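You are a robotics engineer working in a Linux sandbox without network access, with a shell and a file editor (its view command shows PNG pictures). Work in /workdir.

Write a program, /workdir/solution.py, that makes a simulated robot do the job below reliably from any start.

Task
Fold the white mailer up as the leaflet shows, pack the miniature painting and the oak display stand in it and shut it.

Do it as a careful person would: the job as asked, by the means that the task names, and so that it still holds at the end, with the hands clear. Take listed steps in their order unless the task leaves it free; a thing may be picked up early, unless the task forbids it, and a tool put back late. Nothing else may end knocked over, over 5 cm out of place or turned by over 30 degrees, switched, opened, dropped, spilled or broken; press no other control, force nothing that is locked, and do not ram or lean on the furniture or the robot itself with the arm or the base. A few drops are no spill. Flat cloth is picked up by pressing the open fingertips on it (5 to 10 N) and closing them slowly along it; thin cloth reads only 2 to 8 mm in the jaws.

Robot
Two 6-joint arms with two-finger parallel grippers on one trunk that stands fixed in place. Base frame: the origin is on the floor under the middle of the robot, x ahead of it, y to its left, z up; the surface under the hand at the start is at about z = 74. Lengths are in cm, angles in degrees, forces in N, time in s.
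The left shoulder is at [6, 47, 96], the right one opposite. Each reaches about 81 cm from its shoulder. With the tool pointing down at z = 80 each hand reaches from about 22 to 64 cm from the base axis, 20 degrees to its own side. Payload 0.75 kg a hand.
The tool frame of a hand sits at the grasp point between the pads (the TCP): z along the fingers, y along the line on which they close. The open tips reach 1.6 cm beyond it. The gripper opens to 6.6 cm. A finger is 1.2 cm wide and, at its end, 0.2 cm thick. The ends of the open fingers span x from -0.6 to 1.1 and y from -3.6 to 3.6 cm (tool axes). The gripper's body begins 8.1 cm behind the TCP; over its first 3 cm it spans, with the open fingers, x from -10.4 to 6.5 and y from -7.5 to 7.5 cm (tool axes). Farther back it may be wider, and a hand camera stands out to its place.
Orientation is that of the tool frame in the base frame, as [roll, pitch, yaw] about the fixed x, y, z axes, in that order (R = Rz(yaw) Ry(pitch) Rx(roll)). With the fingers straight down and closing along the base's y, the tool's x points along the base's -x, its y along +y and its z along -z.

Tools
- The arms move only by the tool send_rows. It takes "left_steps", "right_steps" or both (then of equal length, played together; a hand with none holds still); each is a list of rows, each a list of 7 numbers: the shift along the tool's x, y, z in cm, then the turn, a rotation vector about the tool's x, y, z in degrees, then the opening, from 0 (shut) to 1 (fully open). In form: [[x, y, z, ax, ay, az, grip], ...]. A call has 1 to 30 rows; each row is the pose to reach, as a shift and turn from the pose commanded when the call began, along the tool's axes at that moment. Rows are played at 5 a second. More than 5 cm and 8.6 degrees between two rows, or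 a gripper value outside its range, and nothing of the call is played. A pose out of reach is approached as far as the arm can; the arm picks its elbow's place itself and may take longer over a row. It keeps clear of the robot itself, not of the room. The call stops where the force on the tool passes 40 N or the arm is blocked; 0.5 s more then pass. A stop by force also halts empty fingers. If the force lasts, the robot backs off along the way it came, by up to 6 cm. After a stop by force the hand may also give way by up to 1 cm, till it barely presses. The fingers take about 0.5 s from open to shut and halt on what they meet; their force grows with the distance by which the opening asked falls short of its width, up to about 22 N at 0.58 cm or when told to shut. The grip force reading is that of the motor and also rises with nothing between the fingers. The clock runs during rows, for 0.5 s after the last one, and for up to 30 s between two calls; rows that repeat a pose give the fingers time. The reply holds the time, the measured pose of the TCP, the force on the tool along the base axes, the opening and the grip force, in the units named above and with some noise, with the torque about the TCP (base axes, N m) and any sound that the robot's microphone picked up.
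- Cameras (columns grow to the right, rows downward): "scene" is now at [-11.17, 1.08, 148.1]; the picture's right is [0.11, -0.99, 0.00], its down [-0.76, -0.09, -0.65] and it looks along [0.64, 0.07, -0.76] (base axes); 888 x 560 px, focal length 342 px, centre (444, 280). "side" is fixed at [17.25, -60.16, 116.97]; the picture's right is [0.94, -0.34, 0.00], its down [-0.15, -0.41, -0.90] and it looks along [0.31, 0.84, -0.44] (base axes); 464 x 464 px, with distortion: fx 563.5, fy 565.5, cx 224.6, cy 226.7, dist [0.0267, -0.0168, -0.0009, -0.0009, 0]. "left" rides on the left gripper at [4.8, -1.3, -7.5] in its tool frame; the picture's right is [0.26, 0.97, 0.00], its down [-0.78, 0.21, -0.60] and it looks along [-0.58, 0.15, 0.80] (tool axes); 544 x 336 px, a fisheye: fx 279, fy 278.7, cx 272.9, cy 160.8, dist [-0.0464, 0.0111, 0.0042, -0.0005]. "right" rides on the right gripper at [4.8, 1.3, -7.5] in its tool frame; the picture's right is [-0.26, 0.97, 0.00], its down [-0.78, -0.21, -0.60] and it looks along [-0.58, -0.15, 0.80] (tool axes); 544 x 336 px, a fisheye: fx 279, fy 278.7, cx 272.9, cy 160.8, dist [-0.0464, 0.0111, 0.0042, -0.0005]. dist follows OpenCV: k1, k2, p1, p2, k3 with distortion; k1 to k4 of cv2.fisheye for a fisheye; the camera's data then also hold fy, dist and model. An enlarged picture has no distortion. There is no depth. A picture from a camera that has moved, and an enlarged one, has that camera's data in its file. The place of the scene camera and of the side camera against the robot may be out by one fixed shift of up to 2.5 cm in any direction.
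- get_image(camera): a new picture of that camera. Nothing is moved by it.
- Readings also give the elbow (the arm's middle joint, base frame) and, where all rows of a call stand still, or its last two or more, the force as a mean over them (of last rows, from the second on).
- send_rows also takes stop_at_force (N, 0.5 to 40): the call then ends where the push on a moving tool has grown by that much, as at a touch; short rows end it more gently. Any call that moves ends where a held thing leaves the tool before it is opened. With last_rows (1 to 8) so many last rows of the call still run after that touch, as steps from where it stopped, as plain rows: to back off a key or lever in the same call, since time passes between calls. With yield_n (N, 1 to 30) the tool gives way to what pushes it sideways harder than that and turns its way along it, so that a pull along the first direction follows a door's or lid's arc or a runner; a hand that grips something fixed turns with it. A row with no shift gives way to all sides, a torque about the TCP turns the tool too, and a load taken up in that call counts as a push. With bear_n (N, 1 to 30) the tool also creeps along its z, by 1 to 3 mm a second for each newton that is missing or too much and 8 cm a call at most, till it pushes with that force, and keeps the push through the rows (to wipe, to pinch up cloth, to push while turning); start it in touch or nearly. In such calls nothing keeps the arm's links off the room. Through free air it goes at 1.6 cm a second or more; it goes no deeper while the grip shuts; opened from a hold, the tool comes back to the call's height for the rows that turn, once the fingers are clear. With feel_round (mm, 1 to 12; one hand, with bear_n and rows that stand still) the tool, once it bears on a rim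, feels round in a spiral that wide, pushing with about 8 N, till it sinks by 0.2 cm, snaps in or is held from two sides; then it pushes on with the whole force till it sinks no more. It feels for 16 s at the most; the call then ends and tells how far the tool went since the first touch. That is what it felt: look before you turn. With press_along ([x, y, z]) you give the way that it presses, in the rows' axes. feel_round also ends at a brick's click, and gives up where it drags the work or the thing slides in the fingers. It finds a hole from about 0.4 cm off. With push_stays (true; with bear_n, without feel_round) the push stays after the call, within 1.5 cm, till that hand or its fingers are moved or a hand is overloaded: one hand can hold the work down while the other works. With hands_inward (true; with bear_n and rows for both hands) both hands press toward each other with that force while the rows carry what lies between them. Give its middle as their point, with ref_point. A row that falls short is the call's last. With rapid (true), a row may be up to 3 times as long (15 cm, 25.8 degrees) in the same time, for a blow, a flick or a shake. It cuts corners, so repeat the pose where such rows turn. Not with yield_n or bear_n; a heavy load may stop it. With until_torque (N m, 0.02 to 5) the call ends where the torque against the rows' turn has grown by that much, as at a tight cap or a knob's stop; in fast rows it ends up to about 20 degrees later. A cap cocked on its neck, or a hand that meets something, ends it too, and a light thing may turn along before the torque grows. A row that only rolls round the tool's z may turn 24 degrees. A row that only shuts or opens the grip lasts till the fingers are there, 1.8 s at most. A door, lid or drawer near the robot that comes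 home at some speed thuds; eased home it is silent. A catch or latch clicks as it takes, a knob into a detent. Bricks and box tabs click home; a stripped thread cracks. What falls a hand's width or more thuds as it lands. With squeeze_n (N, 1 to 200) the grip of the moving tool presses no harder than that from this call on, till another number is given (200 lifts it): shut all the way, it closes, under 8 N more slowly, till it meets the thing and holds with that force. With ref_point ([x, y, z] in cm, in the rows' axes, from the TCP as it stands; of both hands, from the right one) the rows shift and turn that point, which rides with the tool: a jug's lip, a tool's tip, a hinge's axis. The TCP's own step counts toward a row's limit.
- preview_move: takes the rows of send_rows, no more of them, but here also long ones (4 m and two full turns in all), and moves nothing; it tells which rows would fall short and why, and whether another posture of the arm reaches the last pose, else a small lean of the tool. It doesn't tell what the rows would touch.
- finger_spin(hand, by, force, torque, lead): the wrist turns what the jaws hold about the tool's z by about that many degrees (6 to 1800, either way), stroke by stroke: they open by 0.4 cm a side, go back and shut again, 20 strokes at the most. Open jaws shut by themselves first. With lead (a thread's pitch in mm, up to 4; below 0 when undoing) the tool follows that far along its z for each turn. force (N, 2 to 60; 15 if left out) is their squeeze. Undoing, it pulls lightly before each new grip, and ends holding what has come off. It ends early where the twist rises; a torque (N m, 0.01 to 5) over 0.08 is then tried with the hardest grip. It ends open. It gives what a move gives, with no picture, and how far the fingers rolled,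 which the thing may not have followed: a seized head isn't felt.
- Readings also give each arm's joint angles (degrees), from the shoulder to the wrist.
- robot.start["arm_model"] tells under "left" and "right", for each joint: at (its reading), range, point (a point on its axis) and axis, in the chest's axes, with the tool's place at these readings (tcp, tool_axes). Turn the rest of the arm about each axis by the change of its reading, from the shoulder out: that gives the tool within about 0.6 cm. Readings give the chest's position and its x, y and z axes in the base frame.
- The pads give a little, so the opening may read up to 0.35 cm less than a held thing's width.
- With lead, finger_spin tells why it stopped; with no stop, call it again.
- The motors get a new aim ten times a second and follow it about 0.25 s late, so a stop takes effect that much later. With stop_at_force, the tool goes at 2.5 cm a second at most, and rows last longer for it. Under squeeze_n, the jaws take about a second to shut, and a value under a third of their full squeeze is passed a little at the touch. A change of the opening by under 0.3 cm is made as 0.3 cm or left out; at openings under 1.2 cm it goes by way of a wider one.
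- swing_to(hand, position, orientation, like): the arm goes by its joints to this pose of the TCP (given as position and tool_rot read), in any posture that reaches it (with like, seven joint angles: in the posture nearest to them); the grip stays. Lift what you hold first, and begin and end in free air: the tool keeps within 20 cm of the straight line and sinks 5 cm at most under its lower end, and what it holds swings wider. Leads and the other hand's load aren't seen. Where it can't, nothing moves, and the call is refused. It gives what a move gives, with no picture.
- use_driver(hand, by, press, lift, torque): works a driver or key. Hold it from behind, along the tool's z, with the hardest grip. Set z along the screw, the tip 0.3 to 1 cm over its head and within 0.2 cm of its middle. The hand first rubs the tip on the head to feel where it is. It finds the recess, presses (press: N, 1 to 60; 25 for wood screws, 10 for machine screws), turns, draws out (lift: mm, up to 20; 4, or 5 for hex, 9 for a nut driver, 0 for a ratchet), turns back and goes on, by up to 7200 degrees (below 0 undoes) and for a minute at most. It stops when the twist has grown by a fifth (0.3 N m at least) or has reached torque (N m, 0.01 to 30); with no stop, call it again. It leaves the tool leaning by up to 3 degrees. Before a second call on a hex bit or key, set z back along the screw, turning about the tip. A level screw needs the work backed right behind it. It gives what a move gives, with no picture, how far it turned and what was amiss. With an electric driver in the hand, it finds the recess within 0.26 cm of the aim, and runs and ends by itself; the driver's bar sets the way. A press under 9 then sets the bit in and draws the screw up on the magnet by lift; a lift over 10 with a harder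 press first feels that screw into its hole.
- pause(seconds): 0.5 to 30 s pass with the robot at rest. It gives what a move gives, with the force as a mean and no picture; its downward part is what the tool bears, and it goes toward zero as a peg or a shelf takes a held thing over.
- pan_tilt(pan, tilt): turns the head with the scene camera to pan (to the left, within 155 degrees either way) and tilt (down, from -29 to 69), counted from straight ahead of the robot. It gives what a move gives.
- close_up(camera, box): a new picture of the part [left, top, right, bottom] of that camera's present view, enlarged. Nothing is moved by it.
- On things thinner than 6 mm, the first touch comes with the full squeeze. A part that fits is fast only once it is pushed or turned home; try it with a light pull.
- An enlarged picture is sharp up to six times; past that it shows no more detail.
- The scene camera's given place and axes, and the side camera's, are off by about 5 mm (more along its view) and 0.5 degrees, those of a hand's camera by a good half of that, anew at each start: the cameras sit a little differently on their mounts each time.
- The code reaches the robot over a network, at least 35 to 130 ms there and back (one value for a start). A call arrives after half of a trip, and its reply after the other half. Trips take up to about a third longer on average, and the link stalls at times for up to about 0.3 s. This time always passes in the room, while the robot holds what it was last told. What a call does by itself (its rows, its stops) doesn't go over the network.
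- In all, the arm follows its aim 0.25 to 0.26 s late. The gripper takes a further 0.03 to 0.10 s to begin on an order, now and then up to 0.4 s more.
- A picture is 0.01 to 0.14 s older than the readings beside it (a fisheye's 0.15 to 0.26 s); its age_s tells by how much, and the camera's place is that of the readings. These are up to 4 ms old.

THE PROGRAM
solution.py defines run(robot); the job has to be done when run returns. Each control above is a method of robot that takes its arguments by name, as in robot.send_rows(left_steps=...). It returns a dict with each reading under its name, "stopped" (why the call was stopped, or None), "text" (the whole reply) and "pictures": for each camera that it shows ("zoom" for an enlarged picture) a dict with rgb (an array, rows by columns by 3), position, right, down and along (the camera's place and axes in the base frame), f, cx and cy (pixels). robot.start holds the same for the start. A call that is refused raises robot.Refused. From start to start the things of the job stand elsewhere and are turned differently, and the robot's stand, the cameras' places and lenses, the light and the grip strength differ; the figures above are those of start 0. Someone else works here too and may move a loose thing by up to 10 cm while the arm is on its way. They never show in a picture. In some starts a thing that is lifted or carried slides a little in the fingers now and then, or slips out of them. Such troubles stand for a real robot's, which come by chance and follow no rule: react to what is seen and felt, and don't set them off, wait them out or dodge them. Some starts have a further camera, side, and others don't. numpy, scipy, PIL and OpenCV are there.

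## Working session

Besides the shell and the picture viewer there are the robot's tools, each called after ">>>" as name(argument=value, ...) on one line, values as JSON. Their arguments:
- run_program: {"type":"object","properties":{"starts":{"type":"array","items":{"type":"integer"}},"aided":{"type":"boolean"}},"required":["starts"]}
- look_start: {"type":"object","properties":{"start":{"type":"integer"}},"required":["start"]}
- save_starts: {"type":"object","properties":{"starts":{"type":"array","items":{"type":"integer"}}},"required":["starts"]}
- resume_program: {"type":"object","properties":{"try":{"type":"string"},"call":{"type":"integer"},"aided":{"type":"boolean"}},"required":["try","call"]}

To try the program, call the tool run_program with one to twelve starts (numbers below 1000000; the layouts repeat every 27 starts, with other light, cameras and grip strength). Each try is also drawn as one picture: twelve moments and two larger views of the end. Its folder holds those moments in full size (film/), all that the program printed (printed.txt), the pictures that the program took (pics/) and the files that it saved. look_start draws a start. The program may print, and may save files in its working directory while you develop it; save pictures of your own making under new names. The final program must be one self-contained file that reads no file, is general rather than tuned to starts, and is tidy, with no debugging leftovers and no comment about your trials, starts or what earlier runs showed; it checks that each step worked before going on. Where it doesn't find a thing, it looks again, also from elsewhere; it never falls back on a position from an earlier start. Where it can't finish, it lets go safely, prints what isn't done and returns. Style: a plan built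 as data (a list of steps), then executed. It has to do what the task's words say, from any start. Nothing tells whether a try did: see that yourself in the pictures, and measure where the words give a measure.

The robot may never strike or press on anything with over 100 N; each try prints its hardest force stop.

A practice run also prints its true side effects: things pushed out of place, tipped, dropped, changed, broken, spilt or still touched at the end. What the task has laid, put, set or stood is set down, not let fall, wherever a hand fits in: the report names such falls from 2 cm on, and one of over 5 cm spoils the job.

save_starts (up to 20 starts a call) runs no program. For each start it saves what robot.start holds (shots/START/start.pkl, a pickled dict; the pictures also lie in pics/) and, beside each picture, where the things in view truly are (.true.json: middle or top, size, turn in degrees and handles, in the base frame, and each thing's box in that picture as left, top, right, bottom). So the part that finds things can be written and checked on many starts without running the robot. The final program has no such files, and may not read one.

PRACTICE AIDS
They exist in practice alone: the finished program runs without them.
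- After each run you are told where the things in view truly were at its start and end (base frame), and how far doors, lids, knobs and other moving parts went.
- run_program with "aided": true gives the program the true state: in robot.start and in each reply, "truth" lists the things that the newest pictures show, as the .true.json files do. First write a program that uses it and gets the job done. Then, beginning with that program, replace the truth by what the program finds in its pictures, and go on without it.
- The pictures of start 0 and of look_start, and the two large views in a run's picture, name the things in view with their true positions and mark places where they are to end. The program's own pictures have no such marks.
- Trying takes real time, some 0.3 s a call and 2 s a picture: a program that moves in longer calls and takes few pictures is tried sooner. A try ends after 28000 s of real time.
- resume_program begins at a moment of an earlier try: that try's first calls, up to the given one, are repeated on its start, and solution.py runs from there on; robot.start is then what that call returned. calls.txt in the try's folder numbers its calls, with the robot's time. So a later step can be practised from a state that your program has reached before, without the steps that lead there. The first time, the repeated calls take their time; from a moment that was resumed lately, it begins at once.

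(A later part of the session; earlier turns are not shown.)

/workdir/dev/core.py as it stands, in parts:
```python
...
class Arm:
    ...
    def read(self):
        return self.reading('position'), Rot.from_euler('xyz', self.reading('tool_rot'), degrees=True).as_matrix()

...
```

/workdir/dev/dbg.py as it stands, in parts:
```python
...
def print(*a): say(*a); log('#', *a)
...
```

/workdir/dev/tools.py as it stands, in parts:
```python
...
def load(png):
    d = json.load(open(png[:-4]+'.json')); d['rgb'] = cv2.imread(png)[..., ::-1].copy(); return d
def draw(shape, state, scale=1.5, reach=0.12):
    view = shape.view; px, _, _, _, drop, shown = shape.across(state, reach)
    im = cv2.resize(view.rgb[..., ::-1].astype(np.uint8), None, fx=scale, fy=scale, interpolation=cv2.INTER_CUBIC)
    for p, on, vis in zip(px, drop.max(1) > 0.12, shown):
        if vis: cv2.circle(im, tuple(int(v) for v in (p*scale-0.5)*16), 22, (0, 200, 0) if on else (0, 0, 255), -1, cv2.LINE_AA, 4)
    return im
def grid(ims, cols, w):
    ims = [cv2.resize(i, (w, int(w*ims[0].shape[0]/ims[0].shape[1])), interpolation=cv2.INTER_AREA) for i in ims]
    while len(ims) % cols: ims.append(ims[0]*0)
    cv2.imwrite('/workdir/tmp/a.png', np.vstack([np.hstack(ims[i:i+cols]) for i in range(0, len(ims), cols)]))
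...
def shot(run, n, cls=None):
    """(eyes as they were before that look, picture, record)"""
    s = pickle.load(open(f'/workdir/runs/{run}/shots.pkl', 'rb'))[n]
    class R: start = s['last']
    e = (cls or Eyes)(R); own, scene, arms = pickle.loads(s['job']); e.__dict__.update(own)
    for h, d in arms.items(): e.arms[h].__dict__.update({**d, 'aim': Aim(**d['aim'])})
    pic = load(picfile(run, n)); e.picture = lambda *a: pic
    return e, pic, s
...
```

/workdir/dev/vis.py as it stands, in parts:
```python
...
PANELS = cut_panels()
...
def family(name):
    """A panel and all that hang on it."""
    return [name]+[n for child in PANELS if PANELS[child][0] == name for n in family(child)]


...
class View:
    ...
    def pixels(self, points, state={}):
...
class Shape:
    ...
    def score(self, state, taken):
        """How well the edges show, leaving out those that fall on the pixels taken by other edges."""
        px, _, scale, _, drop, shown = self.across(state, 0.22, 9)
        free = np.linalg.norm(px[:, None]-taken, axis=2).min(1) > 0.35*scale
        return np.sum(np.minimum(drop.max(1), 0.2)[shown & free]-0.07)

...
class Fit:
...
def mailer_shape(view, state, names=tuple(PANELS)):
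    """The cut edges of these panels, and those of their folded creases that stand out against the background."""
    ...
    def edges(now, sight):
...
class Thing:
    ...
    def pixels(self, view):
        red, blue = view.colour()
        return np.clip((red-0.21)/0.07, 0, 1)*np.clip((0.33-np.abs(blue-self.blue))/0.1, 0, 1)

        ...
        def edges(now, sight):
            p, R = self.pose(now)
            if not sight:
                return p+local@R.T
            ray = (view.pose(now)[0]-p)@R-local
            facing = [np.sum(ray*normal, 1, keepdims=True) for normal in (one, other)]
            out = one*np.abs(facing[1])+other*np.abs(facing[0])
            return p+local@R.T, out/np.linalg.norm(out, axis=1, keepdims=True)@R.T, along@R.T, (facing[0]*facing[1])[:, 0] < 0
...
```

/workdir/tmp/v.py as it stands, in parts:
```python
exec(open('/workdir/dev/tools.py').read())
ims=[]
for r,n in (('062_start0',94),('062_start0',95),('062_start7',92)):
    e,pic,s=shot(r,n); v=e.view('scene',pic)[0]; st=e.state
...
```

```bash
cd /workdir && awk '/^== 14/,/^== 19/' runs/063_start3/log.txt | cut -c1-210 | grep -v "aside\|hold_box\|free_box\|press_side"
```

```text
== 14 pack the painting t=1081
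  spot#74 painting scene 41.97,48.88,1.04 35 0.32 true 41.5,49.4,74.9,-180
1086 take:2 l -44.41,6.44,10.97 m-0.0,0.1,0.2 gap6.55 g0 F1,-17,-1 
1087 take:4 l -44.40,6.36,8.28 m-0.0,0.1,-0.1 gap6.55 g0 F0,4,6 
  spot#75 painting left 42.07,49.02,-0.33 32 0.33 true 41.5,49.4,74.9,-180
1089 take:4 l -44.48,5.34,4.27 m-0.0,0.2,0.0 gap6.55 g0 F1,4,5 
  spot#76 painting left 42.08,49.10,0.25 50 0.51 true 41.5,49.4,74.9,-180
1091 take:9 l -44.60,4.96,2.55 m-0.0,0.1,0.0 gap6.55 g0 F0,4,5 
1092 take:10 l -44.59,4.51,0.40 m-0.0,0.0,0.1 gap6.55 g0 F1,5,4 
1094 grip:2 l -44.60,4.33,0.42 m-0.0,0.2,0.0 gap4.92 g16 F-0,2,1 
1096 rise:2 l -44.58,4.40,2.84 m-0.0,0.1,0.2 gap4.92 g16 F-1,-2,-9 painting 41.6,49.3,77.3,-180
1102 pack:15 l -20.89,-4.04,4.06 m-0.1,0.0,-0.1 gap4.92 g16 F3,6,-7 painting 32.9,25.5,78.5,0
1103 pack:17 l -12.96,-3.19,8.66 m-0.0,0.2,0.3 gap4.92 g16 F-12,-7,-0 painting 33.9,17.6,83.1,0
  look#77 left NO 31 0.33 err 0.07,0.10,-0.02,0.06,-0.01,-0.22 at 37.75,4.47,-89.75 off 0.3,-0.1,-0.8
  look#78 scene ok 178 0.77 err -0.01,-0.00,0.00,-0.00,-0.00,0.03 at 37.76,4.47,-89.78 off 0.4,-0.1,-0.8
1107 pack:19 l -2.78,-1.90,8.48 m0.2,-0.1,0.0 gap4.92 g16 F-15,-9,-1 box 37.8,2.7,-92 painting 35.3,7.4,83.0,0
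  slide#79 -0.62
1109 pack:21 l -2.68,1.35,7.55 m0.1,-0.1,-0.1 gap4.92 g16 F-15,-10,-0 painting 38.6,7.4,82.1,0
1112 pack:23 l -2.50,1.35,0.94 m-0.1,-0.1,-0.2 gap4.92 g16 F-1,-1,5 box 38.0,3.4,-94 painting 38.6,7.2,75.5,0
1113 let_go:2 l -2.59,1.36,0.76 m-0.0,-0.1,-0.0 gap5.62 g0 F10,5,-0 box 38.1,3.9,-94 painting 38.7,7.4,75.2,0
1114 let_go:3 l -2.70,1.12,3.43 m0.1,0.1,0.3 gap5.62 g0 F-2,-2,-7 
1116 rise:2 l -2.59,1.27,11.65 m-0.0,-0.0,0.4 gap5.62 g0 F-3,-2,-8 
  look#80 scene ok 162 0.70 err 0.01,0.00,0.00,-0.00,0.00,-0.04 at 38.47,3.89,-94.75 off 0.4,-0.1,-0.8 f=88/89 b=92/90 lid=-7/-6
  spot#81 painting scene 39.31,7.45,0.13 36 0.33 true 38.7,7.5,75.2,0
  look#82 scene ok 161 0.69 err -0.00,-0.00,0.00,-0.01,0.00,-0.01 at 38.47,3.88,-94.75 off 0.4,-0.1,-0.7 f=88/89 b=92/90 lid=-7/-6
== 15 pack the stand t=1123
  look#83 right ok 38 0.60 err -0.09,-0.03,0.15,-0.33,0.15,-1.66 at 38.45,3.93,-93.57 off 0.4,-0.1,0.4
1133 grip:2 r 8.99,-2.33,3.62 m-0.0,-0.1,-0.0 gap0.89 g15 F15,-5,2 box 38.1,4.2,-94 painting 38.7,7.7,75.2,0
1136 shove:3 r 8.92,-2.14,3.62 m0.0,-0.3,-0.0 gap0.86 g23 F-17,9,-1 box 37.4,4.3,-91 painting 37.8,7.8,75.2,3
  look#84 scene ok 167 0.72 err 0.02,-0.00,0.00,-0.00,-0.00,-0.00 at 37.63,4.10,-91.10 off 0.4,-0.1,-0.1 f=88/89 b=92/90 lid=-7/-5
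  spot#85 stand scene 47.82,-24.95,-3.21 36 0.43 true 47.8,-25.1,74.8,-2
1149 take:2 r 28.70,8.65,11.18 m0.1,0.0,-0.0 gap6.55 g0 F10,-13,1 
1150 take:4 r 28.74,8.62,8.19 m0.0,0.1,-0.0 gap6.55 g0 F-2,3,6 
  spot#86 stand right 47.85,-25.32,-2.78 34 0.68 true 47.8,-25.1,74.8,-2
1152 take:4 r 29.26,9.79,4.35 m-0.1,-0.0,-0.0 gap6.55 g0 F8,-12,6 
  spot#87 stand right 47.90,-25.36,-2.79 35 0.66 true 47.8,-25.1,74.8,-2
1155 take:9 r 29.30,10.29,2.57 m-0.1,-0.0,0.0 gap6.55 g0 F7,-11,5 
1156 take:10 r 29.41,10.81,0.37 m-0.2,0.0,0.1 gap6.55 g0 F7,-12,7 
1158 grip:2 r 29.34,10.71,0.35 m-0.1,0.1,0.1 gap4.15 g16 F7,-9,-0 
1160 rise:2 r 29.36,10.78,2.75 m-0.1,0.0,0.3 gap4.13 g16 F-1,3,-9 stand 47.8,-25.0,77.2,-3
1162 pack:15 r 21.20,-3.98,3.91 m-0.2,-0.0,0.1 gap4.13 g16 F-12,9,-10 stand 33.1,-16.8,78.3,-1
1163 pack:17 r 13.20,-3.11,8.92 m-0.2,0.1,0.1 gap4.13 g16 F15,-8,-0 stand 34.1,-8.8,83.3,-1
  look#88 right NO 33 0.41 err 0.02,-0.06,-0.02,-0.06,-0.01,0.17 at 37.63,4.10,-91.10 off 0.4,-0.1,-0.1
  look#89 scene ok 136 0.64 err 0.00,-0.01,0.00,-0.00,0.00,-0.01 at 37.63,4.10,-91.10 off 0.4,-0.1,-0.1
1166 pack:19 r 3.22,-2.13,8.45 m-0.0,0.1,0.1 gap4.13 g16 F23,-9,-0 stand 35.1,1.2,82.9,-1
  slide#90 -0.04
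1169 pack:21 r 3.17,0.91,7.49 m0.0,-0.1,0.0 gap4.13 g16 F23,-12,-0 stand 38.2,1.2,81.9,0
1172 pack:23 r 2.91,1.01,1.07 m0.3,-0.2,-0.3 gap4.13 g16 F-7,3,5 stand 38.3,1.5,75.5,-1 tilt1
1173 let_go:2 r 3.20,0.86,0.78 m-0.0,-0.0,-0.0 gap4.85 g0 F20,-10,3 stand 38.3,1.5,75.1,-1
1174 let_go:3 r 3.41,0.80,3.14 m-0.2,0.0,0.6 gap4.85 g0 F4,-2,-8 stand 38.3,1.2,75.1,0
1175 rise:2 r 3.35,0.90,11.55 m-0.1,-0.1,0.5 gap4.85 g0 F3,-1,-9 
  look#91 scene ok 167 0.72 err 0.00,0.00,0.00,-0.00,-0.00,-0.00 at 37.63,4.11,-91.10 off 0.4,-0.1,-0.1 f=88/89 b=92/90 lid=-7/-5
  spot#92 stand scene 39.06,1.25,-1.07 23 0.27 true 38.3,1.2,75.1,0
  look#93 scene ok 165 0.71 err 0.00,0.00,0.00,-0.00,-0.00,0.00 at 37.63,4.10,-91.10 off 0.4,-0.1,-0.1 f=88/89 b=92/90 lid=-7/-5
== 16 fold the tuck flap t=1182
  look#94 left ok 41 0.54 err 0.11,0.22,0.07,-0.03,-0.03,-0.57 at 37.60,4.08,-90.85 off 0.4,-0.1,0.1
1193 grip:2 l -9.05,-2.37,3.56 m0.1,-0.0,0.0 gap0.86 g22 F-5,-3,5 
1200 fold_tuck:6 r 11.45,6.69,21.02 m0.1,0.0,0.1 gap4.03 g0 F-0,2,5 
1201 fold_tuck:7 r 5.69,6.59,20.08 m-0.1,0.0,-0.0 gap4.03 g0 F10,-14,4 
1202 grip:2 r 5.63,6.71,20.00 m-0.0,-0.1,0.0 gap0.38 g0 F8,-10,5 
1219 fold_tuck:9 r 5.56,4.20,19.18 m0.0,-0.0,-0.0 gap0.19 g21 F2,-5,-2 box 37.3,4.3,-90 lid=-3 tuck=48
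1220 fold_tuck:11 r 5.57,4.19,19.10 m0.0,-0.0,0.1 gap3.0 g0 F-9,11,-8 
1222 fold_tuck:12 r 12.42,3.30,20.00 m0.1,0.0,0.0 gap3.0 g0 F-9,13,-9 
  look#95 scene ok 176 0.74 err 0.00,-0.00,0.00,-0.00,-0.00,-0.00 at 37.70,4.20,-90.82 off 0.4,-0.1,-0.8 f=88/89 b=92/90 lid=-5/-3 tuck=49/48
== 17 bend the right wing t=1231
  look#96 left ok 58 0.43 err -0.42,0.36,0.01,-0.00,-0.26,0.69 at 37.80,3.97,-91.04 off 0.5,-0.3,-1.0 lid=-7/-3 tuck=49/48 LW=15/82 RW=0/0
1245 bend_wing:11 r 16.28,6.02,14.88 m0.1,0.1,-0.1 gap4.01 g0 F6,-14,4 
1246 bend_wing:12 r 10.96,5.84,12.48 m-0.1,0.1,-0.1 gap4.01 g0 F9,-12,6 
1248 grip:2 r 10.79,5.98,12.37 m0.1,-0.0,0.0 gap0.19 g32 F5,-12,5 box 37.3,4.3,-91
1258 bend_wing:14 r 6.80,3.66,12.61 m0.0,-0.1,-0.0 gap0.22 g20 F28,-9,2 RW=119
  wait 
1278 bend_wing:17 r 9.09,3.46,12.56 m0.1,-0.0,0.0 gap0.19 g20 F-14,4,-7 RW=70
1280 bend_wing:18 r 9.28,3.48,12.35 m-0.1,-0.1,0.2 gap3.0 g0 F-16,4,-8 
1284 bend_wing:19 r 17.38,-1.46,30.95 m0.1,-0.2,-0.0 gap3.89 g0 F5,-14,-3 
1286 leave:2 l -15.88,-0.93,10.28 m-0.2,-0.1,0.0 gap0.0 g10 F5,12,-6 
  look#97 scene ok 148 0.70 err 0.01,0.01,0.00,-0.00,-0.00,-0.03 at 37.68,4.18,-90.99 off 0.4,-0.1,0.0 f=88/90 b=93/90 lid=-7/-4 RW=69/70
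== 18 bend the left wing t=1293
  look#98 right ok 61 0.45 err -0.11,-0.10,0.08,-0.06,0.11,0.35 at 37.77,4.27,-91.13 off 0.5,-0.0,-0.1 lid=-8/-4 tuck=47/48 LW=15/82 RW=70/70
1306 bend_wing:11 l -16.02,3.97,15.16 m-0.1,0.1,-0.2 gap3.98 g0 F1,2,4 
1308 bend_wing:12 l -10.81,5.15,12.51 m0.0,0.1,-0.1 gap3.98 g0 F-5,-11,4 
1309 grip:2 l -10.75,5.22,12.30 m-0.1,0.0,0.1 gap0.0 g14 F-2,-10,3 
# Try 1 to bend the left wing: the left hand did not get hold of the card
1312 withdraw:5 l -10.72,5.42,12.43 m0.0,-0.0,-0.0 gap0.0 g14 F-0,-2,0 
1313 withdraw:11 l -16.79,4.15,15.88 m-0.1,-0.2,-0.0 gap0.0 g14 F5,12,-8 
1314 withdraw:11 l -16.83,4.09,15.84 m-0.1,-0.1,0.0 gap0.0 g14 F3,12,-7 
1315 withdraw:11 l -20.87,4.05,20.02 m-0.1,-0.1,-0.1 gap0.0 g14 F2,-3,-9 
1320 withdraw:5 r 8.91,-0.68,6.38 m0.1,-0.1,-0.1 gap0.0 g19 F8,-13,6 painting 37.7,7.9,75.2,4
1321 withdraw:11 r 13.94,-0.82,11.53 m0.0,0.0,0.2 gap0.0 g19 F-9,12,-8 
1322 withdraw:11 r 13.91,-0.87,11.87 m0.0,0.1,0.1 gap0.0 g19 F-8,11,-7 
1324 withdraw:11 r 20.82,-0.80,15.95 m0.2,-0.0,0.1 gap0.0 g19 F-8,12,-6 
  look#99 scene ok 166 0.83 err -0.00,0.02,-0.01,-0.01,0.00,0.05 at 37.70,4.21,-90.92 off 0.4,-0.1,0.1 f=88/90 b=92/90 lid=-6/-4 LW=83/82
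== 19 fold the wings in t=1327
```

```bash
cd /workdir && grep -h "shut:9" runs/062_start0/log.txt runs/062_start7/log.txt | cut -c1-150 | awk 'NR%6==5||NR%6==0'; cat > tmp/t1.py <<'E'
exec(open('/workdir/dev/tools.py').read())
ims=[]
for run in ('063_start3','062_start0','062_start7'):
    S=pickle.load(open(f'/workdir/runs/{run}/shots.pkl','rb')); n=max(S)-1
    e,pic,rec=shot(run,n)
    view=e.view('scene',pic)[0]; state=dict(e.state)
    name='lid'
    others, *_, shown = mailer_shape(view, state, [k for k in PANELS if k not in family(name)]).edges(state, True)
    taken = view.pixels(others[shown])
    shape = mailer_shape(view, {**state, name: 93}, family(name))
    print(run, n, rec['true']['lid'], {a:round(float(shape.score({**state,name:a},taken)),1) for a in range(70,96,2)})
    im=draw(mailer_shape(view,state),state,1.0); h,w=im.shape[:2]; ims.append(im[h//4:h*3//4+20,w//4:w*3//4])
grid(ims,2,700)
E
python3 tmp/t1.py
```

```text
1186 shut:9 l -1.50,-2.55,6.36 m-0.0,0.1,-0.1 gap6.6 g0 F-6,-4,10 lid=91 tuck=88
1187 shut:9 l -1.39,-2.50,6.37 m-0.1,0.0,-0.1 gap6.6 g0 F-8,-7,17 
1148 shut:9 l -1.31,-2.66,6.23 m-0.2,0.2,0.0 gap6.61 g0 F-6,-6,10 lid=91 tuck=88
1149 shut:9 l -1.37,-2.59,6.21 m-0.1,0.1,0.0 gap6.61 g0 F-1,-2,4 
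063_start3 108 81.7 {70: 4.4, 72: 4.2, 74: 4.1, 76: 6.6, 78: 6.8, 80: 6.8, 82: 6.6, 84: 7.5, 86: 7.7, 88: 7.4, 90: 7.0, 92: 7.9, 94: 7.9}
062_start0 95 91.2 {70: 4.5, 72: 4.5, 74: 4.5, 76: 5.4, 78: 5.7, 80: 6.0, 82: 6.7, 84: 6.5, 86: 6.0, 88: 6.9, 90: 9.1, 92: 8.2, 94: 8.4}
062_start7 92 91.2 {70: 4.3, 72: 4.4, 74: 4.4, 76: 5.6, 78: 5.8, 80: 5.8, 82: 5.9, 84: 6.2, 86: 6.3, 88: 6.0, 90: 8.7, 92: 8.1, 94: 8.2}
```

View /workdir/tmp/a.png

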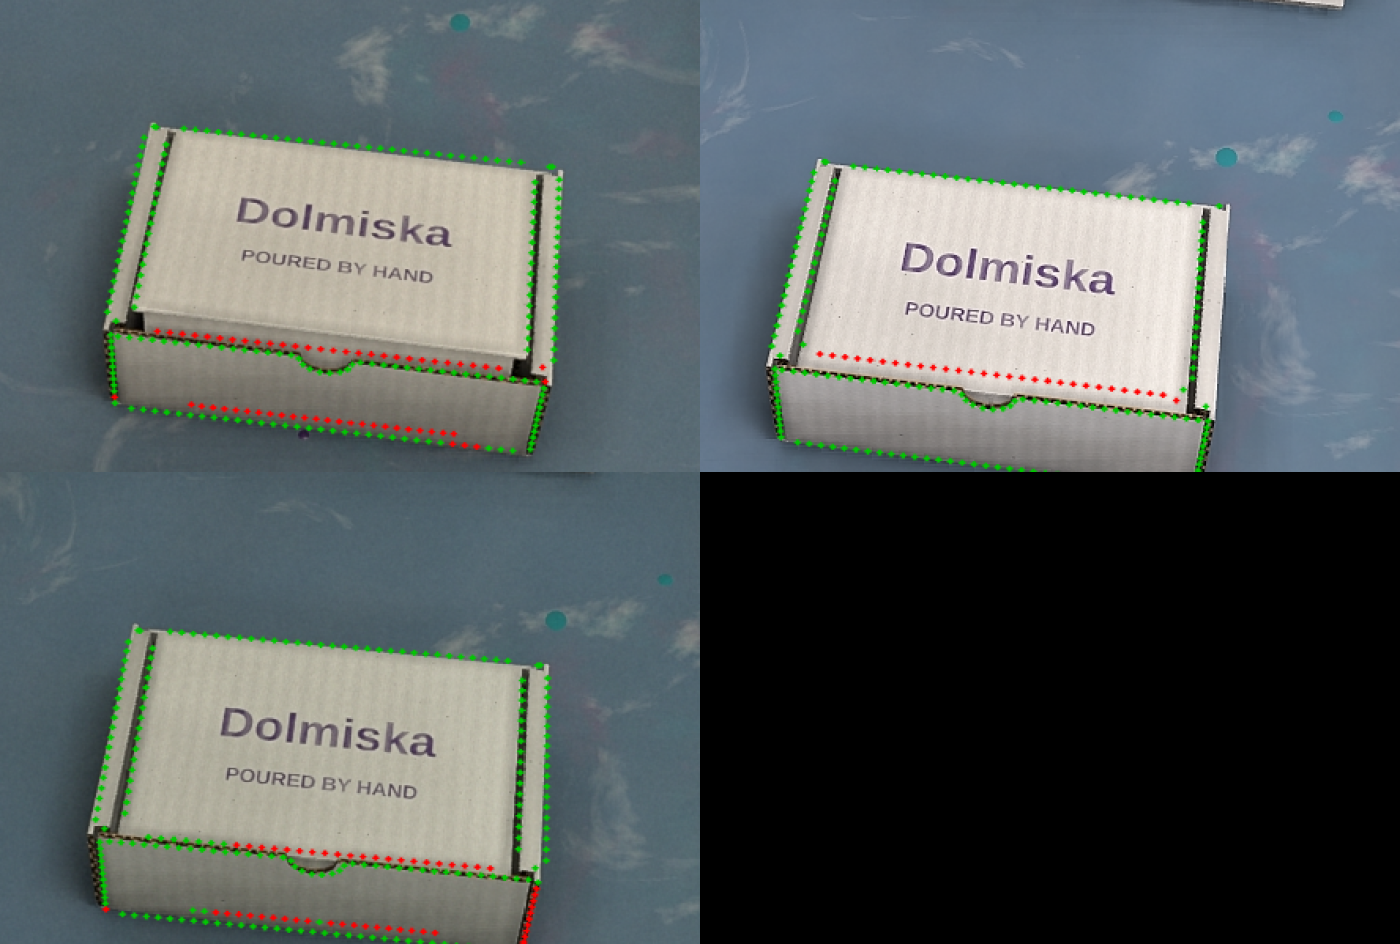

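```bash
cd /workdir && for s in 5 12; do awk '/^== 14/,/^# Try 1 to pack/' runs/063_start$s/log.txt | cut -c1-190 | grep  "pack:\|let_go\|slide\|rise\|scene ok" ; echo; done
```

```text
814 rise:2 l -45.45,5.33,2.77 m0.1,0.1,0.2 gap4.93 g17 F1,-3,-8 painting 42.5,49.3,77.3,-179
819 pack:15 l -21.05,-4.04,3.68 m0.1,0.0,0.3 gap4.93 g17 F5,6,-5 painting 32.9,24.6,78.1,1
821 pack:17 l -13.14,-2.90,9.04 m0.1,-0.1,-0.0 gap4.93 g16 F-11,-8,0 painting 34.2,16.7,83.5,2
  look#60 scene ok 173 0.77 err 0.00,0.01,0.00,-0.01,-0.00,-0.04 at 38.01,3.79,-88.51 off 0.2,0.1,-0.5
824 pack:19 l -2.59,-2.17,8.48 m-0.0,0.2,0.0 gap4.93 g16 F-15,-8,0 painting 35.2,6.1,82.9,2
  slide#61 -0.48
826 pack:21 l -2.74,1.07,7.38 m0.1,0.0,0.1 gap4.93 g16 F-15,-10,2 painting 38.5,6.4,81.9,2
829 pack:23 l -2.52,1.20,0.83 m-0.1,-0.1,-0.1 gap4.93 g17 F-1,-0,5 box 38.2,3.7,-89 painting 38.6,6.1,75.3,2
830 let_go:2 l -2.58,1.16,0.78 m-0.0,-0.1,-0.0 gap5.61 g0 F2,2,0 
831 let_go:3 l -2.66,1.05,3.31 m0.1,0.0,0.4 gap5.61 g0 F5,4,-7 
832 rise:2 l -2.73,1.11,11.47 m0.1,-0.0,0.5 gap5.61 g0 F-1,-1,-9 
  look#62 scene ok 190 0.76 err 0.02,0.00,-0.00,-0.00,0.00,-0.10 at 38.42,3.81,-88.84 off 0.2,0.1,0.2 f=88/89 b=91/89 lid=-1/-0
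  look#64 scene ok 192 0.77 err 0.02,0.00,-0.00,-0.00,0.00,-0.07 at 38.42,3.81,-88.85 off 0.2,0.1,0.1 f=88/89 b=91/89 lid=-1/-0
  look#66 scene ok 175 0.75 err 0.03,0.00,0.00,-0.00,0.00,-0.16 at 37.69,3.63,-90.82 off 0.2,0.1,0.2 f=88/89 b=91/89 lid=-1/-0
872 rise:2 r 29.13,10.30,2.47 m0.0,0.1,0.5 gap4.15 g16 F1,-2,-9 stand 47.5,-25.9,77.1,-180 tilt1
878 pack:15 r 20.93,-3.83,3.94 m0.1,-0.2,0.1 gap4.15 g16 F-12,9,-7 box 32.3,4.6,-126 b=91 painting 34.0,6.3,75.2,-34 stand 33.3,-17.6,78.6,-1 tilt1
880 pack:17 r 13.19,-2.75,8.79 m-0.2,-0.3,0.2 gap4.15 g17 F14,-6,1 box 32.6,6.8,-128 painting 34.3,8.4,75.2,-36 stand 34.6,-9.9,83.5,-1 tilt1

  look#60 scene ok 213 0.85 err -0.02,0.00,-0.00,0.01,0.00,0.05 at 37.32,3.80,-90.15 off -0.2,0.4,0.9 f=88/89 b=92/89 lid=-3/-0
882 rise:2 l -45.44,4.16,2.74 m0.0,0.0,0.3 gap4.92 g14 F1,-3,-10 painting 42.5,49.0,77.2,177
888 pack:15 l -20.99,-3.88,3.93 m-0.0,-0.1,0.1 gap4.92 g14 F7,8,-4 painting 33.7,24.6,78.4,-1
890 pack:17 l -13.22,-3.11,8.64 m0.2,0.1,0.4 gap4.92 g14 F-12,-7,0 painting 34.4,16.8,83.1,-1
  look#65 scene ok 196 0.84 err -0.01,0.00,-0.00,0.01,0.00,0.01 at 37.33,3.80,-90.16 off -0.2,0.4,0.8
893 pack:19 l -2.41,-2.01,8.63 m-0.2,0.0,-0.1 gap4.92 g14 F-17,-8,0 painting 35.4,6.0,83.1,-1
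  slide#66 -0.11
895 pack:21 l -2.50,0.74,7.68 m-0.1,-0.0,-0.2 gap4.92 g14 F-16,-10,1 painting 38.1,6.0,82.2,0 tilt1
898 pack:23 l -2.45,0.95,0.97 m-0.1,-0.2,-0.2 gap4.92 g13 F3,1,5 box 37.8,3.4,-91 painting 38.4,6.0,75.5,-1 tilt1
899 let_go:2 l -2.58,0.79,0.63 m-0.0,-0.1,0.1 gap5.62 g0 F11,6,-1 painting 38.4,6.0,75.2,-1
900 let_go:3 l -2.73,0.71,3.18 m0.1,0.0,0.6 gap5.62 g0 F-2,-1,-8 
902 rise:2 l -2.67,0.78,11.55 m0.1,-0.1,0.4 gap5.62 g0 F-2,-1,-9 
  look#67 scene ok 210 0.83 err -0.01,0.00,-0.00,0.01,0.00,0.05 at 37.69,3.79,-90.36 off -0.1,0.4,0.6 f=88/89 b=92/89 lid=-3/-0
  look#69 scene ok 211 0.84 err -0.00,0.00,-0.00,0.01,0.00,0.05 at 37.69,3.79,-90.37 off -0.1,0.4,0.6 f=88/89 b=92/89 lid=-3/-0
924 rise:2 r 29.20,10.35,2.59 m0.0,0.1,0.4 gap4.15 g14 F1,-2,-8 stand 47.9,-26.0,77.3,1
929 pack:15 r 20.88,-3.95,3.97 m0.1,-0.1,0.0 gap4.15 g14 F-11,9,-7 box 32.5,4.7,-126 b=91 lid=1 painting 34.3,6.6,75.2,-34 stand 33.5,-17.5,78.3,179 tilt1
931 pack:17 r 12.93,-3.02,8.64 m0.1,0.0,0.4 gap4.15 g14 F14,-8,1 box 32.8,7.2,-129 painting 34.7,9.0,75.2,-36 stand 34.7,-9.5,82.9,179 tilt1
```

```bash
cd /workdir && for s in 3 8 5; do awk '/^== 6/,/^== 7/' runs/063_start$s/log.txt | cut -c1-150 | grep  "straddle\|touched\|Try\|look" | head -24 ; echo; done
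```

```text
263 straddle:12 l 5.89,-5.12,7.18 o7.17 m0.1,-0.2,-0.2 gap6.6 g0 F-21,0,0 
264 straddle:13 l 6.00,-5.22,2.85 o2.83 m-0.0,-0.1,0.2 gap6.6 g0 F6,1,5 
  look#35 left ok 116 0.91 err 0.19,0.18,0.07,-0.14,0.20,0.24 at 33.34,8.37,-67.07 off 0.2,-0.3,-0.1 f=-1/0
  touched left 0.25 -> 0.27
268 straddle:16 l 5.87,-5.22,0.13 o0.48 m0.1,-0.1,0.2 gap6.6 g0 F21,3,8 
270 straddle:18 l 5.88,-5.33,0.49 o-0.13 m0.1,0.0,0.2 gap6.55 g0 F-11,2,21 
271 straddle:24 l 5.91,-5.25,0.12 o-0.13 m0.1,-0.1,0.2 gap6.6 g0 F-8,-2,26 
272 straddle:27 l 5.93,-5.28,0.13 o-0.03 m0.1,-0.0,0.2 gap6.17 g10 F-9,-2,12 
277 straddle:33 l 5.77,-5.91,0.27 o3.43 m0.2,0.6,0.0 gap4.1 g0 F-16,-9,11 box 33.0,8.8,-67 f=10
281 straddle:37 l 5.98,-5.66,0.16 o0.03 m0.0,0.4,0.1 gap6.55 g0 F10,-1,6 box 33.3,8.7,-67
  look#36 scene ok 366 0.98 err 0.02,-0.01,-0.01,0.05,0.01,0.06 at 33.58,8.54,-66.87 off 0.3,-0.2,0.1 f=10/10
# Try 1 to raise the front wall: the front is at 10 degrees
  look#37 scene ok 364 0.97 err 0.03,-0.00,-0.02,0.04,0.02,0.08 at 33.56,8.54,-66.90 off 0.3,-0.2,0.1 f=10/10
293 straddle:12 l 6.28,-5.27,7.33 o7.35 m-0.3,-0.0,-0.3 gap6.58 g0 F-21,-0,0 
294 straddle:13 l 6.22,-5.25,3.18 o3.17 m-0.2,-0.0,-0.2 gap6.58 g0 F6,0,4 
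  look#38 left ok 116 0.83 err 0.12,0.19,0.05,-0.04,0.13,0.23 at 33.50,8.37,-67.16 off 0.2,-0.3,-0.2 f=9/10
  touched left 0.44 -> 0.39
298 straddle:16 l 5.97,-5.23,0.10 o0.43 m0.0,-0.1,0.2 gap6.58 g0 F2,1,11 
300 straddle:18 l 5.94,-5.34,0.48 o-0.17 m0.1,0.0,0.2 gap6.5 g0 F-8,3,21 
301 straddle:24 l 5.94,-5.29,0.08 o-0.17 m0.1,-0.0,0.2 gap6.58 g0 F-14,-2,26 
302 straddle:27 l 5.91,-5.31,0.09 o-0.08 m0.1,0.0,0.2 gap6.0 g10 F0,-1,16 
306 straddle:33 l 5.97,-5.64,0.27 o4.45 m0.0,0.3,0.0 gap5.42 g10 F-18,-9,18 f=63
311 straddle:37 l 5.83,-5.40,0.08 o-0.10 m0.2,0.1,0.2 gap6.6 g0 F6,1,8 box 33.3,8.9,-67 f=31
311 straddle:24 l 5.85,-5.41,0.08 o-0.12 m0.2,0.1,0.2 gap6.6 g0 F-20,-1,5 

256 straddle:12 l 5.97,-5.38,7.13 o7.11 m0.0,0.1,-0.1 gap6.6 g0 F-17,-1,3 
257 straddle:13 l 6.00,-5.35,3.18 o3.14 m0.0,0.1,-0.2 gap6.6 g0 F4,-0,6 
  look#35 left ok 103 0.87 err 0.12,0.15,0.10,-0.15,0.15,0.23 at 33.25,8.10,-68.50 off 0.4,-0.8,-1.5 f=-1/0
  touched left 0.19 -> 0.24
262 straddle:16 l 6.04,-5.26,0.25 o0.58 m-0.0,-0.0,0.0 gap6.6 g0 F15,2,8 
263 straddle:18 l 5.90,-5.33,0.52 o-0.08 m0.1,0.0,0.2 gap6.54 g0 F-7,1,24 
264 straddle:24 l 5.95,-5.26,0.25 o-0.06 m0.1,-0.0,0.1 gap6.57 g0 F-13,-3,29 
265 straddle:27 l 5.97,-5.27,0.20 o-0.06 m0.0,-0.0,0.1 gap6.21 g10 F-6,-2,15 
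269 straddle:33 l 5.96,-5.88,0.32 o3.47 m0.0,0.6,-0.0 gap4.11 g0 F-14,-7,14 f=11
273 straddle:37 l 6.11,-5.46,0.24 o-0.00 m-0.1,0.2,0.1 gap6.6 g0 F3,0,9 box 33.0,9.1,-67
  look#36 scene ok 258 0.68 err 0.00,-0.07,0.00,0.01,0.00,0.10 at 33.46,8.43,-68.11 off 0.5,-0.7,-1.1 f=11/11
# Try 1 to raise the front wall: the front is at 11 degrees
  look#37 scene ok 257 0.68 err -0.00,-0.11,0.01,0.01,0.00,0.16 at 33.46,8.44,-68.10 off 0.5,-0.7,-1.1 f=11/11
286 straddle:12 l 5.96,-5.18,6.85 o6.85 m0.0,-0.1,0.2 gap6.6 g0 F-19,-0,1 
287 straddle:13 l 6.04,-5.26,2.91 o2.90 m-0.0,-0.0,0.1 gap6.6 g0 F5,-1,5 
  look#38 left ok 103 0.82 err 0.07,0.14,0.03,-0.06,0.18,0.26 at 33.44,8.32,-68.39 off 0.4,-0.8,-1.4 f=10/11
  touched left 0.21 -> 0.25
291 straddle:16 l 5.90,-5.23,0.28 o0.63 m0.1,-0.1,0.0 gap6.6 g0 F-18,-1,12 
292 straddle:18 l 5.97,-5.30,0.59 o-0.04 m0.0,-0.0,0.1 gap6.54 g0 F1,2,25 
293 straddle:24 l 5.93,-5.23,0.28 o-0.02 m0.1,-0.1,0.0 gap6.6 g0 F-22,-2,27 
294 straddle:27 l 5.92,-5.26,0.27 o0.05 m0.1,-0.0,0.0 gap6.06 g10 F14,-0,16 
298 straddle:33 l 5.98,-5.75,0.44 o4.59 m0.0,0.4,-0.1 gap5.4 g8 F-18,-9,21 f=64
303 straddle:37 l 5.99,-5.42,0.29 o0.02 m0.0,0.1,0.0 gap6.57 g0 F11,-0,12 f=31
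304 straddle:24 l 6.00,-5.42,0.28 o0.02 m-0.0,0.1,0.0 gap6.6 g0 F-17,-2,9 

239 straddle:12 l 6.05,-5.22,7.10 o7.11 m-0.0,-0.1,-0.1 gap6.6 g0 F-21,-1,-0 
240 straddle:13 l 6.09,-5.35,2.88 o2.86 m-0.1,0.1,0.1 gap6.6 g0 F5,0,4 
  look#33 left ok 95 0.81 err -0.01,0.13,0.01,-0.03,0.13,0.31 at 33.42,7.96,-67.04 off 0.1,-0.0,-0.0 f=-1/0
  touched left 0.44 -> 0.39
244 straddle:16 l 6.09,-5.29,0.26 o0.60 m-0.1,-0.0,0.0 gap6.6 g0 F18,1,9 
245 straddle:18 l 6.03,-5.38,0.56 o-0.05 m-0.0,0.1,0.1 gap6.54 g0 F-13,2,23 
246 straddle:24 l 6.03,-5.29,0.24 o-0.03 m-0.0,-0.0,0.1 gap6.6 g0 F9,-1,25 
247 straddle:27 l 6.03,-5.30,0.26 o0.02 m-0.0,0.0,0.0 gap6.23 g8 F19,-1,13 
252 straddle:33 l 6.03,-5.72,0.42 o4.72 m-0.0,0.4,-0.1 gap5.58 g8 F-18,-10,19 f=52
256 straddle:37 l 5.99,-5.43,0.25 o0.02 m0.0,0.1,0.1 gap6.57 g0 F5,-1,9 box 33.4,8.2,-67 f=24
256 straddle:24 l 5.96,-5.41,0.25 o-0.02 m0.0,0.1,0.1 gap6.57 g0 F-13,-2,6 
258 straddle:27 l 6.01,-5.58,0.27 o0.07 m-0.0,0.3,0.0 gap5.02 g5 F-16,-3,8 
263 straddle:33 l 6.07,-5.51,0.95 o4.19 m-0.1,0.2,-0.6 gap4.22 g7 F-9,-5,12 f=81
267 straddle:37 l 5.95,-5.16,0.24 o-0.02 m0.1,-0.1,0.1 gap6.6 g0 F3,2,7 box 33.6,8.3,-67 f=41
268 straddle:24 l 5.95,-5.17,0.24 o-0.03 m0.0,-0.1,0.1 gap6.6 g0 F-10,1,9 
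269 straddle:27 l 5.99,-5.33,0.24 o0.05 m0.0,0.0,0.1 gap4.43 g0 F-19,-1,9 
271 straddle:31 l 6.00,-5.45,0.24 o0.10 m-0.0,0.2,0.1 gap3.04 g2 F-1,-0,11 box 33.4,8.2,-67 f=53
272 straddle:31 l 6.03,-5.44,0.24 o0.16 m-0.0,0.1,0.1 gap1.86 g3 F-3,-3,11 f=66
278 straddle:31 l 6.13,-5.50,0.26 o0.24 m-0.1,0.2,0.0 gap0.47 g2 F13,0,12 box 33.4,8.0,-67 f=80
280 straddle:31 l 6.09,-5.53,0.24 o0.23 m-0.1,0.2,0.1 gap0.25 g12 F-16,-4,8 f=85
283 straddle:33 l 6.05,-5.44,0.29 o0.42 m-0.0,0.1,0.0 gap0.31 g11 F-20,-8,10 f=106
302 straddle:37 l 5.88,-5.10,0.25 o-0.01 m0.1,-0.2,0.0 gap6.6 g0 F6,1,8 box 33.6,8.3,-67 f=63
  look#34 scene ok 297 0.79 err -0.00,-0.00,-0.01,0.03,-0.03,0.00 at 33.67,8.33,-66.56 off 0.1,0.0,0.4 f=64/63
```

```bash
cd /workdir && awk '/^# Try 1 to pack the stand/,0' runs/063_start5/log.txt | cut -c1-170 | grep -v withdraw | head -40; awk '/^# Try 1 to pack the stand/,0' runs/063_start12/log.txt | cut -c1-170 | grep "^#\|look"
```

```text
# Try 1 to pack the stand: the mailer is not where it was
882 rise:2 r 12.99,-2.80,8.73 m0.0,-0.2,0.3 gap4.15 g17 F-8,5,-2 box 32.6,7.0,-128 painting 34.3,8.6,75.2,-36 stand 34.5,-9.7,83.4,-1 tilt1
883 set_down:7 r 19.70,-4.78,9.32 m0.3,-0.2,-0.3 gap4.15 g16 F-14,7,-4 stand 32.4,-16.4,83.9,-1 tilt1
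886 set_down:9 r 20.14,-5.13,0.26 m-0.1,0.1,0.2 gap4.15 g16 F9,-6,6 stand 32.0,-16.8,74.9,-1 tilt1
887 let_go:2 r 19.90,-4.99,0.47 m0.1,-0.0,-0.0 gap6.6 g0 F-10,6,-8 
888 let_go:3 r 19.93,-5.00,3.32 m0.1,0.0,0.1 gap6.6 g0 F2,0,-10 
890 rise:2 r 19.84,-5.04,11.86 m0.2,0.0,0.1 gap6.6 g0 F1,-1,-9 
  look#72 scene NO 23 0.10 err 0.03,-0.00,0.00,-0.00,-0.00,0.08 at 38.54,5.28,-88.79 off 5.9,-1.7,39.2 f=88/89 b=91/91 lid=-1/2
  look#74 scene ok 161 0.65 err 0.03,0.14,0.00,-0.00,0.00,0.63 at 32.90,7.01,-128.52 off 0.3,0.0,-0.5 f=89/89 b=93/91 lid=0/2
907 hold_box:2 r 8.92,-2.35,10.01 m0.0,-0.1,-0.0 gap3.41 g0 F21,11,1 box 32.9,7.4,-127 painting 34.5,9.0,75.2,-35
  look#75 right ok 45 0.64 err 0.01,-0.11,-0.04,0.05,0.18,-0.02 at 32.90,7.08,-128.54 off -0.0,-0.3,-1.5
910 hold_box:4 r 8.79,-2.37,3.57 m0.2,-0.0,0.0 gap3.41 g0 F-4,-2,5 
911 grip:2 r 9.06,-2.30,3.31 m-0.1,-0.1,0.3 gap0.87 g20 F-21,-9,-0 box 32.7,6.9,-128 painting 34.3,8.6,75.2,-36
913 hold_box:6 r 9.06,-2.37,3.36 m-0.1,-0.0,0.2 gap0.87 g20 F15,6,-0 
916 shove:3 r 8.81,-2.52,3.38 m0.2,0.1,0.2 gap0.87 g21 F-16,5,0 box 37.1,3.8,-90 painting 37.4,6.2,75.2,2
918 free_box:1 r 8.92,-2.41,3.36 m0.0,0.0,0.2 gap3.47 g0 F-5,2,-3 
919 free_box:2 r 8.91,-2.45,9.83 m0.1,0.1,0.2 gap3.47 g0 F2,-0,-9 
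924 aside:3 l -26.92,-1.47,18.85 m-0.1,-0.0,0.2 gap6.51 g0 F-4,-6,0 | r 30.98,-1.27,19.04 m0.0,-0.2,-0.0 gap6.42 g0 F-7,14,-1 
  look#76 scene ok 176 0.77 err 0.05,0.02,-0.00,-0.00,0.00,-0.16 at 37.34,3.93,-90.48 off 0.2,0.1,-0.5 f=88/90 b=93/90 lid=-1/1
  spot#77 stand scene 32.20,-16.43,-1.39 39 0.46 true 32.1,-16.8,74.8,-1
927 take:2 r 20.40,-2.94,11.19 m0.0,0.0,-0.0 gap6.42 g0 F12,-12,-0 
928 take:4 r 20.38,-2.81,8.23 m0.1,-0.1,-0.1 gap6.42 g0 F-3,2,6 
  spot#78 stand right 32.17,-16.52,-1.05 36 0.49 true 32.1,-16.8,74.8,-1
930 take:4 r 20.54,-3.93,4.23 m-0.0,-0.0,0.1 gap6.42 g0 F-3,4,6 
  spot#79 stand right 32.14,-16.51,-1.44 36 0.49 true 32.1,-16.8,74.8,-1
932 take:9 r 20.56,-4.40,2.54 m-0.1,-0.1,0.0 gap6.42 g0 F-2,3,5 
933 take:10 r 20.46,-5.04,0.43 m0.0,0.0,0.0 gap6.42 g0 F-2,4,6 
935 grip:2 r 20.55,-5.14,0.44 m-0.1,0.1,0.0 gap4.15 g13 F4,-3,-0 
937 rise:2 r 20.54,-5.13,2.70 m-0.0,0.1,0.3 gap4.15 g17 F1,-2,-8 stand 32.1,-16.9,77.1,-2
943 pack:15 r 21.05,-4.08,3.72 m-0.1,0.1,0.3 gap4.15 g16 F-13,8,-7 box 30.8,7.6,-128 painting 32.2,9.2,75.2,-33 stand 32.8,-17.5,78.1,179 tilt1
944 pack:17 r 13.03,-2.91,9.23 m-0.0,-0.1,-0.2 gap4.15 g16 F13,-7,0 stand 34.1,-9.5,83.6,179 tilt1
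  look#80 right NO 21 0.25 err 0.30,-0.34,-0.09,-0.19,0.02,-0.09 at 37.34,3.93,-90.48 off 6.5,-3.7,37.5
  look#81 scene NO 13 0.06 err -0.01,0.28,0.01,-0.04,-0.01,0.62 at 37.34,3.93,-90.48 off 6.5,-3.7,37.5
# Try 2 to pack the stand: the mailer is not where it was
946 rise:2 r 12.97,-3.00,9.08 m0.0,0.0,-0.1 gap4.15 g16 F1,-1,-1 
948 set_down:7 r 19.86,-5.06,8.98 m0.1,0.1,0.0 gap4.15 g17 F-13,7,-5 stand 31.8,-16.3,83.3,179 tilt1
950 set_down:9 r 20.15,-5.03,0.46 m-0.1,0.0,-0.0 gap4.15 g16 F11,-6,11 stand 31.8,-16.5,74.8,179
951 let_go:2 r 19.88,-4.90,0.42 m0.1,-0.1,0.0 gap6.6 g0 F5,-3,3 
952 let_go:3 r 19.96,-4.94,3.43 m0.0,-0.1,0.0 gap6.6 g0 F2,-1,-10 
954 rise:2 r 19.82,-5.01,11.97 m0.2,0.0,0.0 gap6.6 g0 F1,0,-9 
# Try 1 to pack the stand: the mailer is not where it was
  look#75 scene NO 19 0.08 err 0.38,-0.10,-0.01,-0.01,0.02,-3.20 at 38.22,2.66,-92.99 off 5.3,-4.7,36.0 f=88/89 b=92/91 lid=-3/2
  look#77 scene ok 183 0.75 err 0.06,-0.03,0.00,-0.01,0.00,-0.21 at 32.72,7.70,-128.71 off -0.2,0.3,0.3 f=89/89 b=94/91 lid=-1/2
  look#78 right ok 40 0.62 err 0.05,0.11,0.04,0.11,0.17,0.11 at 32.69,7.63,-128.75 off -0.4,-0.1,-0.8
  look#79 scene ok 210 0.84 err 0.03,0.01,-0.00,0.01,0.00,-0.14 at 37.41,4.03,-90.25 off -0.2,0.3,0.7 f=89/90 b=93/90 lid=-2/1
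  look#83 right NO 13 0.19 err 0.21,-0.41,-0.06,-0.26,-0.30,-1.62 at 37.41,4.03,-90.25 off 6.2,-3.5,38.7
  look#84 scene NO 13 0.06 err -0.08,0.06,0.00,-0.00,-0.00,0.61 at 37.41,4.03,-90.25 off 6.2,-3.5,38.7
# Try 2 to pack the stand: the mailer is not where it was
  look#85 scene NO 25 0.12 err -0.06,-0.02,-0.00,0.00,-0.00,-0.32 at 28.65,8.02,-118.05 off -2.5,0.4,10.9 f=89/90 b=93/91 lid=-2/2
  look#87 scene ok 169 0.72 err -0.31,0.11,0.00,-0.01,0.00,0.20 at 31.09,7.90,-128.95 off -0.1,0.3,0.0 f=89/90 b=94/91 lid=-1/2
  look#88 right NO 15 0.29 err 0.37,-0.12,0.01,0.02,0.01,-0.82 at 31.09,7.90,-128.95 off -2.5,-7.1,-2.0
  look#89 scene NO 6 0.04 err -0.75,0.25,0.00,-0.03,-0.04,1.50 at 31.09,7.90,-128.95 off -2.5,-7.1,-2.0
# Try 3 to pack the stand: the mailer is not where it was
  look#90 scene NO 31 0.16 err -0.27,0.48,-0.00,0.00,0.00,0.50 at 31.45,18.39,-144.55 off -2.3,2.9,-0.5 f=89/90 b=94/91 lid=-1/22
  look#92 scene ok 97 0.42 err -0.06,0.03,0.00,0.00,0.00,-0.47 at 33.67,15.78,35.78 off -0.1,0.3,179.8 f=90/90 b=94/91 lid=-1/22
# Try 4 to pack the stand: the right hand cannot reach [42.4 19.1 84. ]
# Not done: 15 pack the stand
```

```bash
cd /workdir && grep -h "^# " runs/063_start9/log.txt | cut -c1-150; n=$(grep -n "row 3" runs/063_start9/log.txt | head -1 | cut -d: -f1); sed -n "$((n-12)),$((n+3))p" runs/063_start9/log.txt | cut -c1-190; awk '/^== 7/,/^== 8/' runs/063_start8/log.txt | cut -c1-170 | grep -v withdraw | head -14
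```

```text
# Try 1 to move the stand clear of the folding: the oak display stand is not where it was
# Try 1 to fold and lock the left side: stopped in row 3 (left hand): the force on the tool passed its limit at 40 N (the readings are from after the 
# Try 2 to fold and lock the left side: the right hand did not get hold of the card
# Try 3 to fold and lock the left side: stopped in row 3 (left hand): the force on the tool passed its limit at 40 N (the readings are from after the 
# Try 4 to fold and lock the left side: a pose is out of reach
# Not done: 12 fold and lock the left side
716 aside:3 l -27.42,-1.10,18.83 m0.0,-0.1,0.2 gap6.58 g0 F6,13,-2 
  look#52 scene ok 209 0.80 err 0.03,0.01,0.00,0.01,-0.00,-0.10 at 38.41,3.68,-88.85 off 0.0,-0.2,0.2 f=86/86 b=89/88 lid=-0/1
  look#53 scene ok 223 0.87 err 0.01,-0.01,-0.00,0.01,0.00,0.02 at 38.39,3.68,-88.79 off -0.0,-0.2,0.2 f=86/86 b=88/88 lid=-0/1 Lout=1/0 Ltop=1/0 Lin=22/23
720 raise_side:11 l -23.91,-2.07,5.76 o10.54 m-0.1,0.3,0.2 gap6.58 g0 F-0,4,5 
722 raise_side:12 l -22.51,-1.98,1.02 o5.81 m-0.1,0.2,-0.1 gap6.58 g0 F-4,-9,7 
727 raise_side:13 l -8.84,-1.62,8.24 o13.01 m0.3,-0.2,0.3 gap6.6 g2 F-17,-12,4 box 38.5,2.9,-86 tilt4 LbE=89 Lin=-20 Lout=82 Ltop=-6 LW=20 RbE=97 RfE=98 Rout=4
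  wait 
734 raise_side:17 l -21.43,-2.56,9.22 o14.02 m-0.0,-0.1,0.2 gap6.58 g0 F5,10,-8 box 38.0,3.3,-85 tilt2 b=90 Lin=-1 Ltop=-0 LW=18 lid=-2 RbE=94 RfE=92 Rout=1
737 aside:3 l -27.25,-1.60,19.11 m-0.1,-0.2,-0.1 gap6.58 g0 F-2,-0,-10 LbE=85
  look#54 scene ok 152 0.54 err 0.03,0.08,-0.00,0.01,-0.00,0.50 at 38.27,2.94,-84.93 off 0.3,-0.4,0.1 f=87/86 b=88/90 lid=-1/-2 Lout=39/82 Ltop=1/-0 Lin=23/-1
742 roll_side:13 l -17.95,-1.14,5.37 o3.02 m0.1,-0.1,0.1 gap2.99 g0 F-5,-8,6 Lout=44
747 roll_side:16 l -7.80,-0.83,6.08 o4.86 m0.9,-0.4,0.4 gap3.89 g0 F-30,-9,13 box 38.7,1.8,-83 b=87 LbE=97 LfE=98 Lin=1 Lout=91 Ltop=5 LW=89 RbE=100 RfE=106
  ! send_rows ['stopped in row 3 (left hand): the force on the tool passed its limit at 40 N (the readings are from after the stop); the commanded pose is now the measured one']
750 roll_side:16 l -9.32,-0.29,5.62 m0.1,-0.1,-0.0 gap3.81 g0 F-3,-1,-1 box 39.1,1.3,-83 LbE=90 LfE=90 Lin=3 LW=92
# Try 1 to fold and lock the left side: stopped in row 3 (left hand): the force on the tool passed its limit at 40 N (the readings are from after the stop); the commanded pose is now the mea
751 withdraw:5 l -9.65,0.05,5.59 m0.3,-0.3,0.0 gap5.24 g0 F-1,2,-1 box 39.4,1.1,-83 LW=96
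== 7 fold the front wall up t=353
358 fold_front:4 l 6.50,-7.57,8.04 m-0.0,-0.1,-0.0 gap6.6 g0 F-21,-2,0 
  look#40 left ok 124 0.87 err 0.14,0.27,-0.02,-0.04,0.23,-0.28 at 33.59,8.20,-67.93 off 0.4,-0.9,-0.9 f=68/68
362 fold_front:7 l 6.65,-6.32,2.00 m-0.2,-0.1,0.0 gap3.96 g0 F-15,1,4 
363 grip:2 l 6.41,-6.25,1.73 m0.1,-0.1,0.3 gap0.24 g12 F21,-2,0 
364 fold_front:9 l 6.38,-6.24,1.74 m0.1,-0.1,0.3 gap0.21 g21 F15,-1,0 
# Try 1 to fold the front wall up: the left hand cannot reach [32.2  0.6 75.4]
  look#41 scene ok 262 0.67 err -0.02,-0.07,-0.01,0.01,-0.00,0.16 at 33.72,8.41,-68.16 off 0.5,-0.8,-1.2 f=69/68
379 fold_front:4 l 6.38,-7.62,7.93 m0.1,-0.0,0.1 gap6.6 g0 F-20,-1,-0 
  look#42 left ok 120 0.83 err 0.12,0.25,-0.02,-0.02,0.16,-0.29 at 33.60,8.25,-67.93 off 0.4,-1.0,-0.9 f=69/68
383 fold_front:7 l 6.53,-6.46,1.97 m-0.0,0.1,0.0 gap3.03 g0 F-16,2,3 
384 grip:2 l 6.39,-6.33,1.86 m0.1,-0.1,0.2 gap0.18 g33 F20,-3,0 
386 fold_front:9 l 6.39,-6.31,1.88 m0.1,-0.1,0.1 gap0.21 g20 F15,-1,0 
# Try 2 to fold the front wall up: the left hand cannot reach [32.2  0.7 75.4]
```

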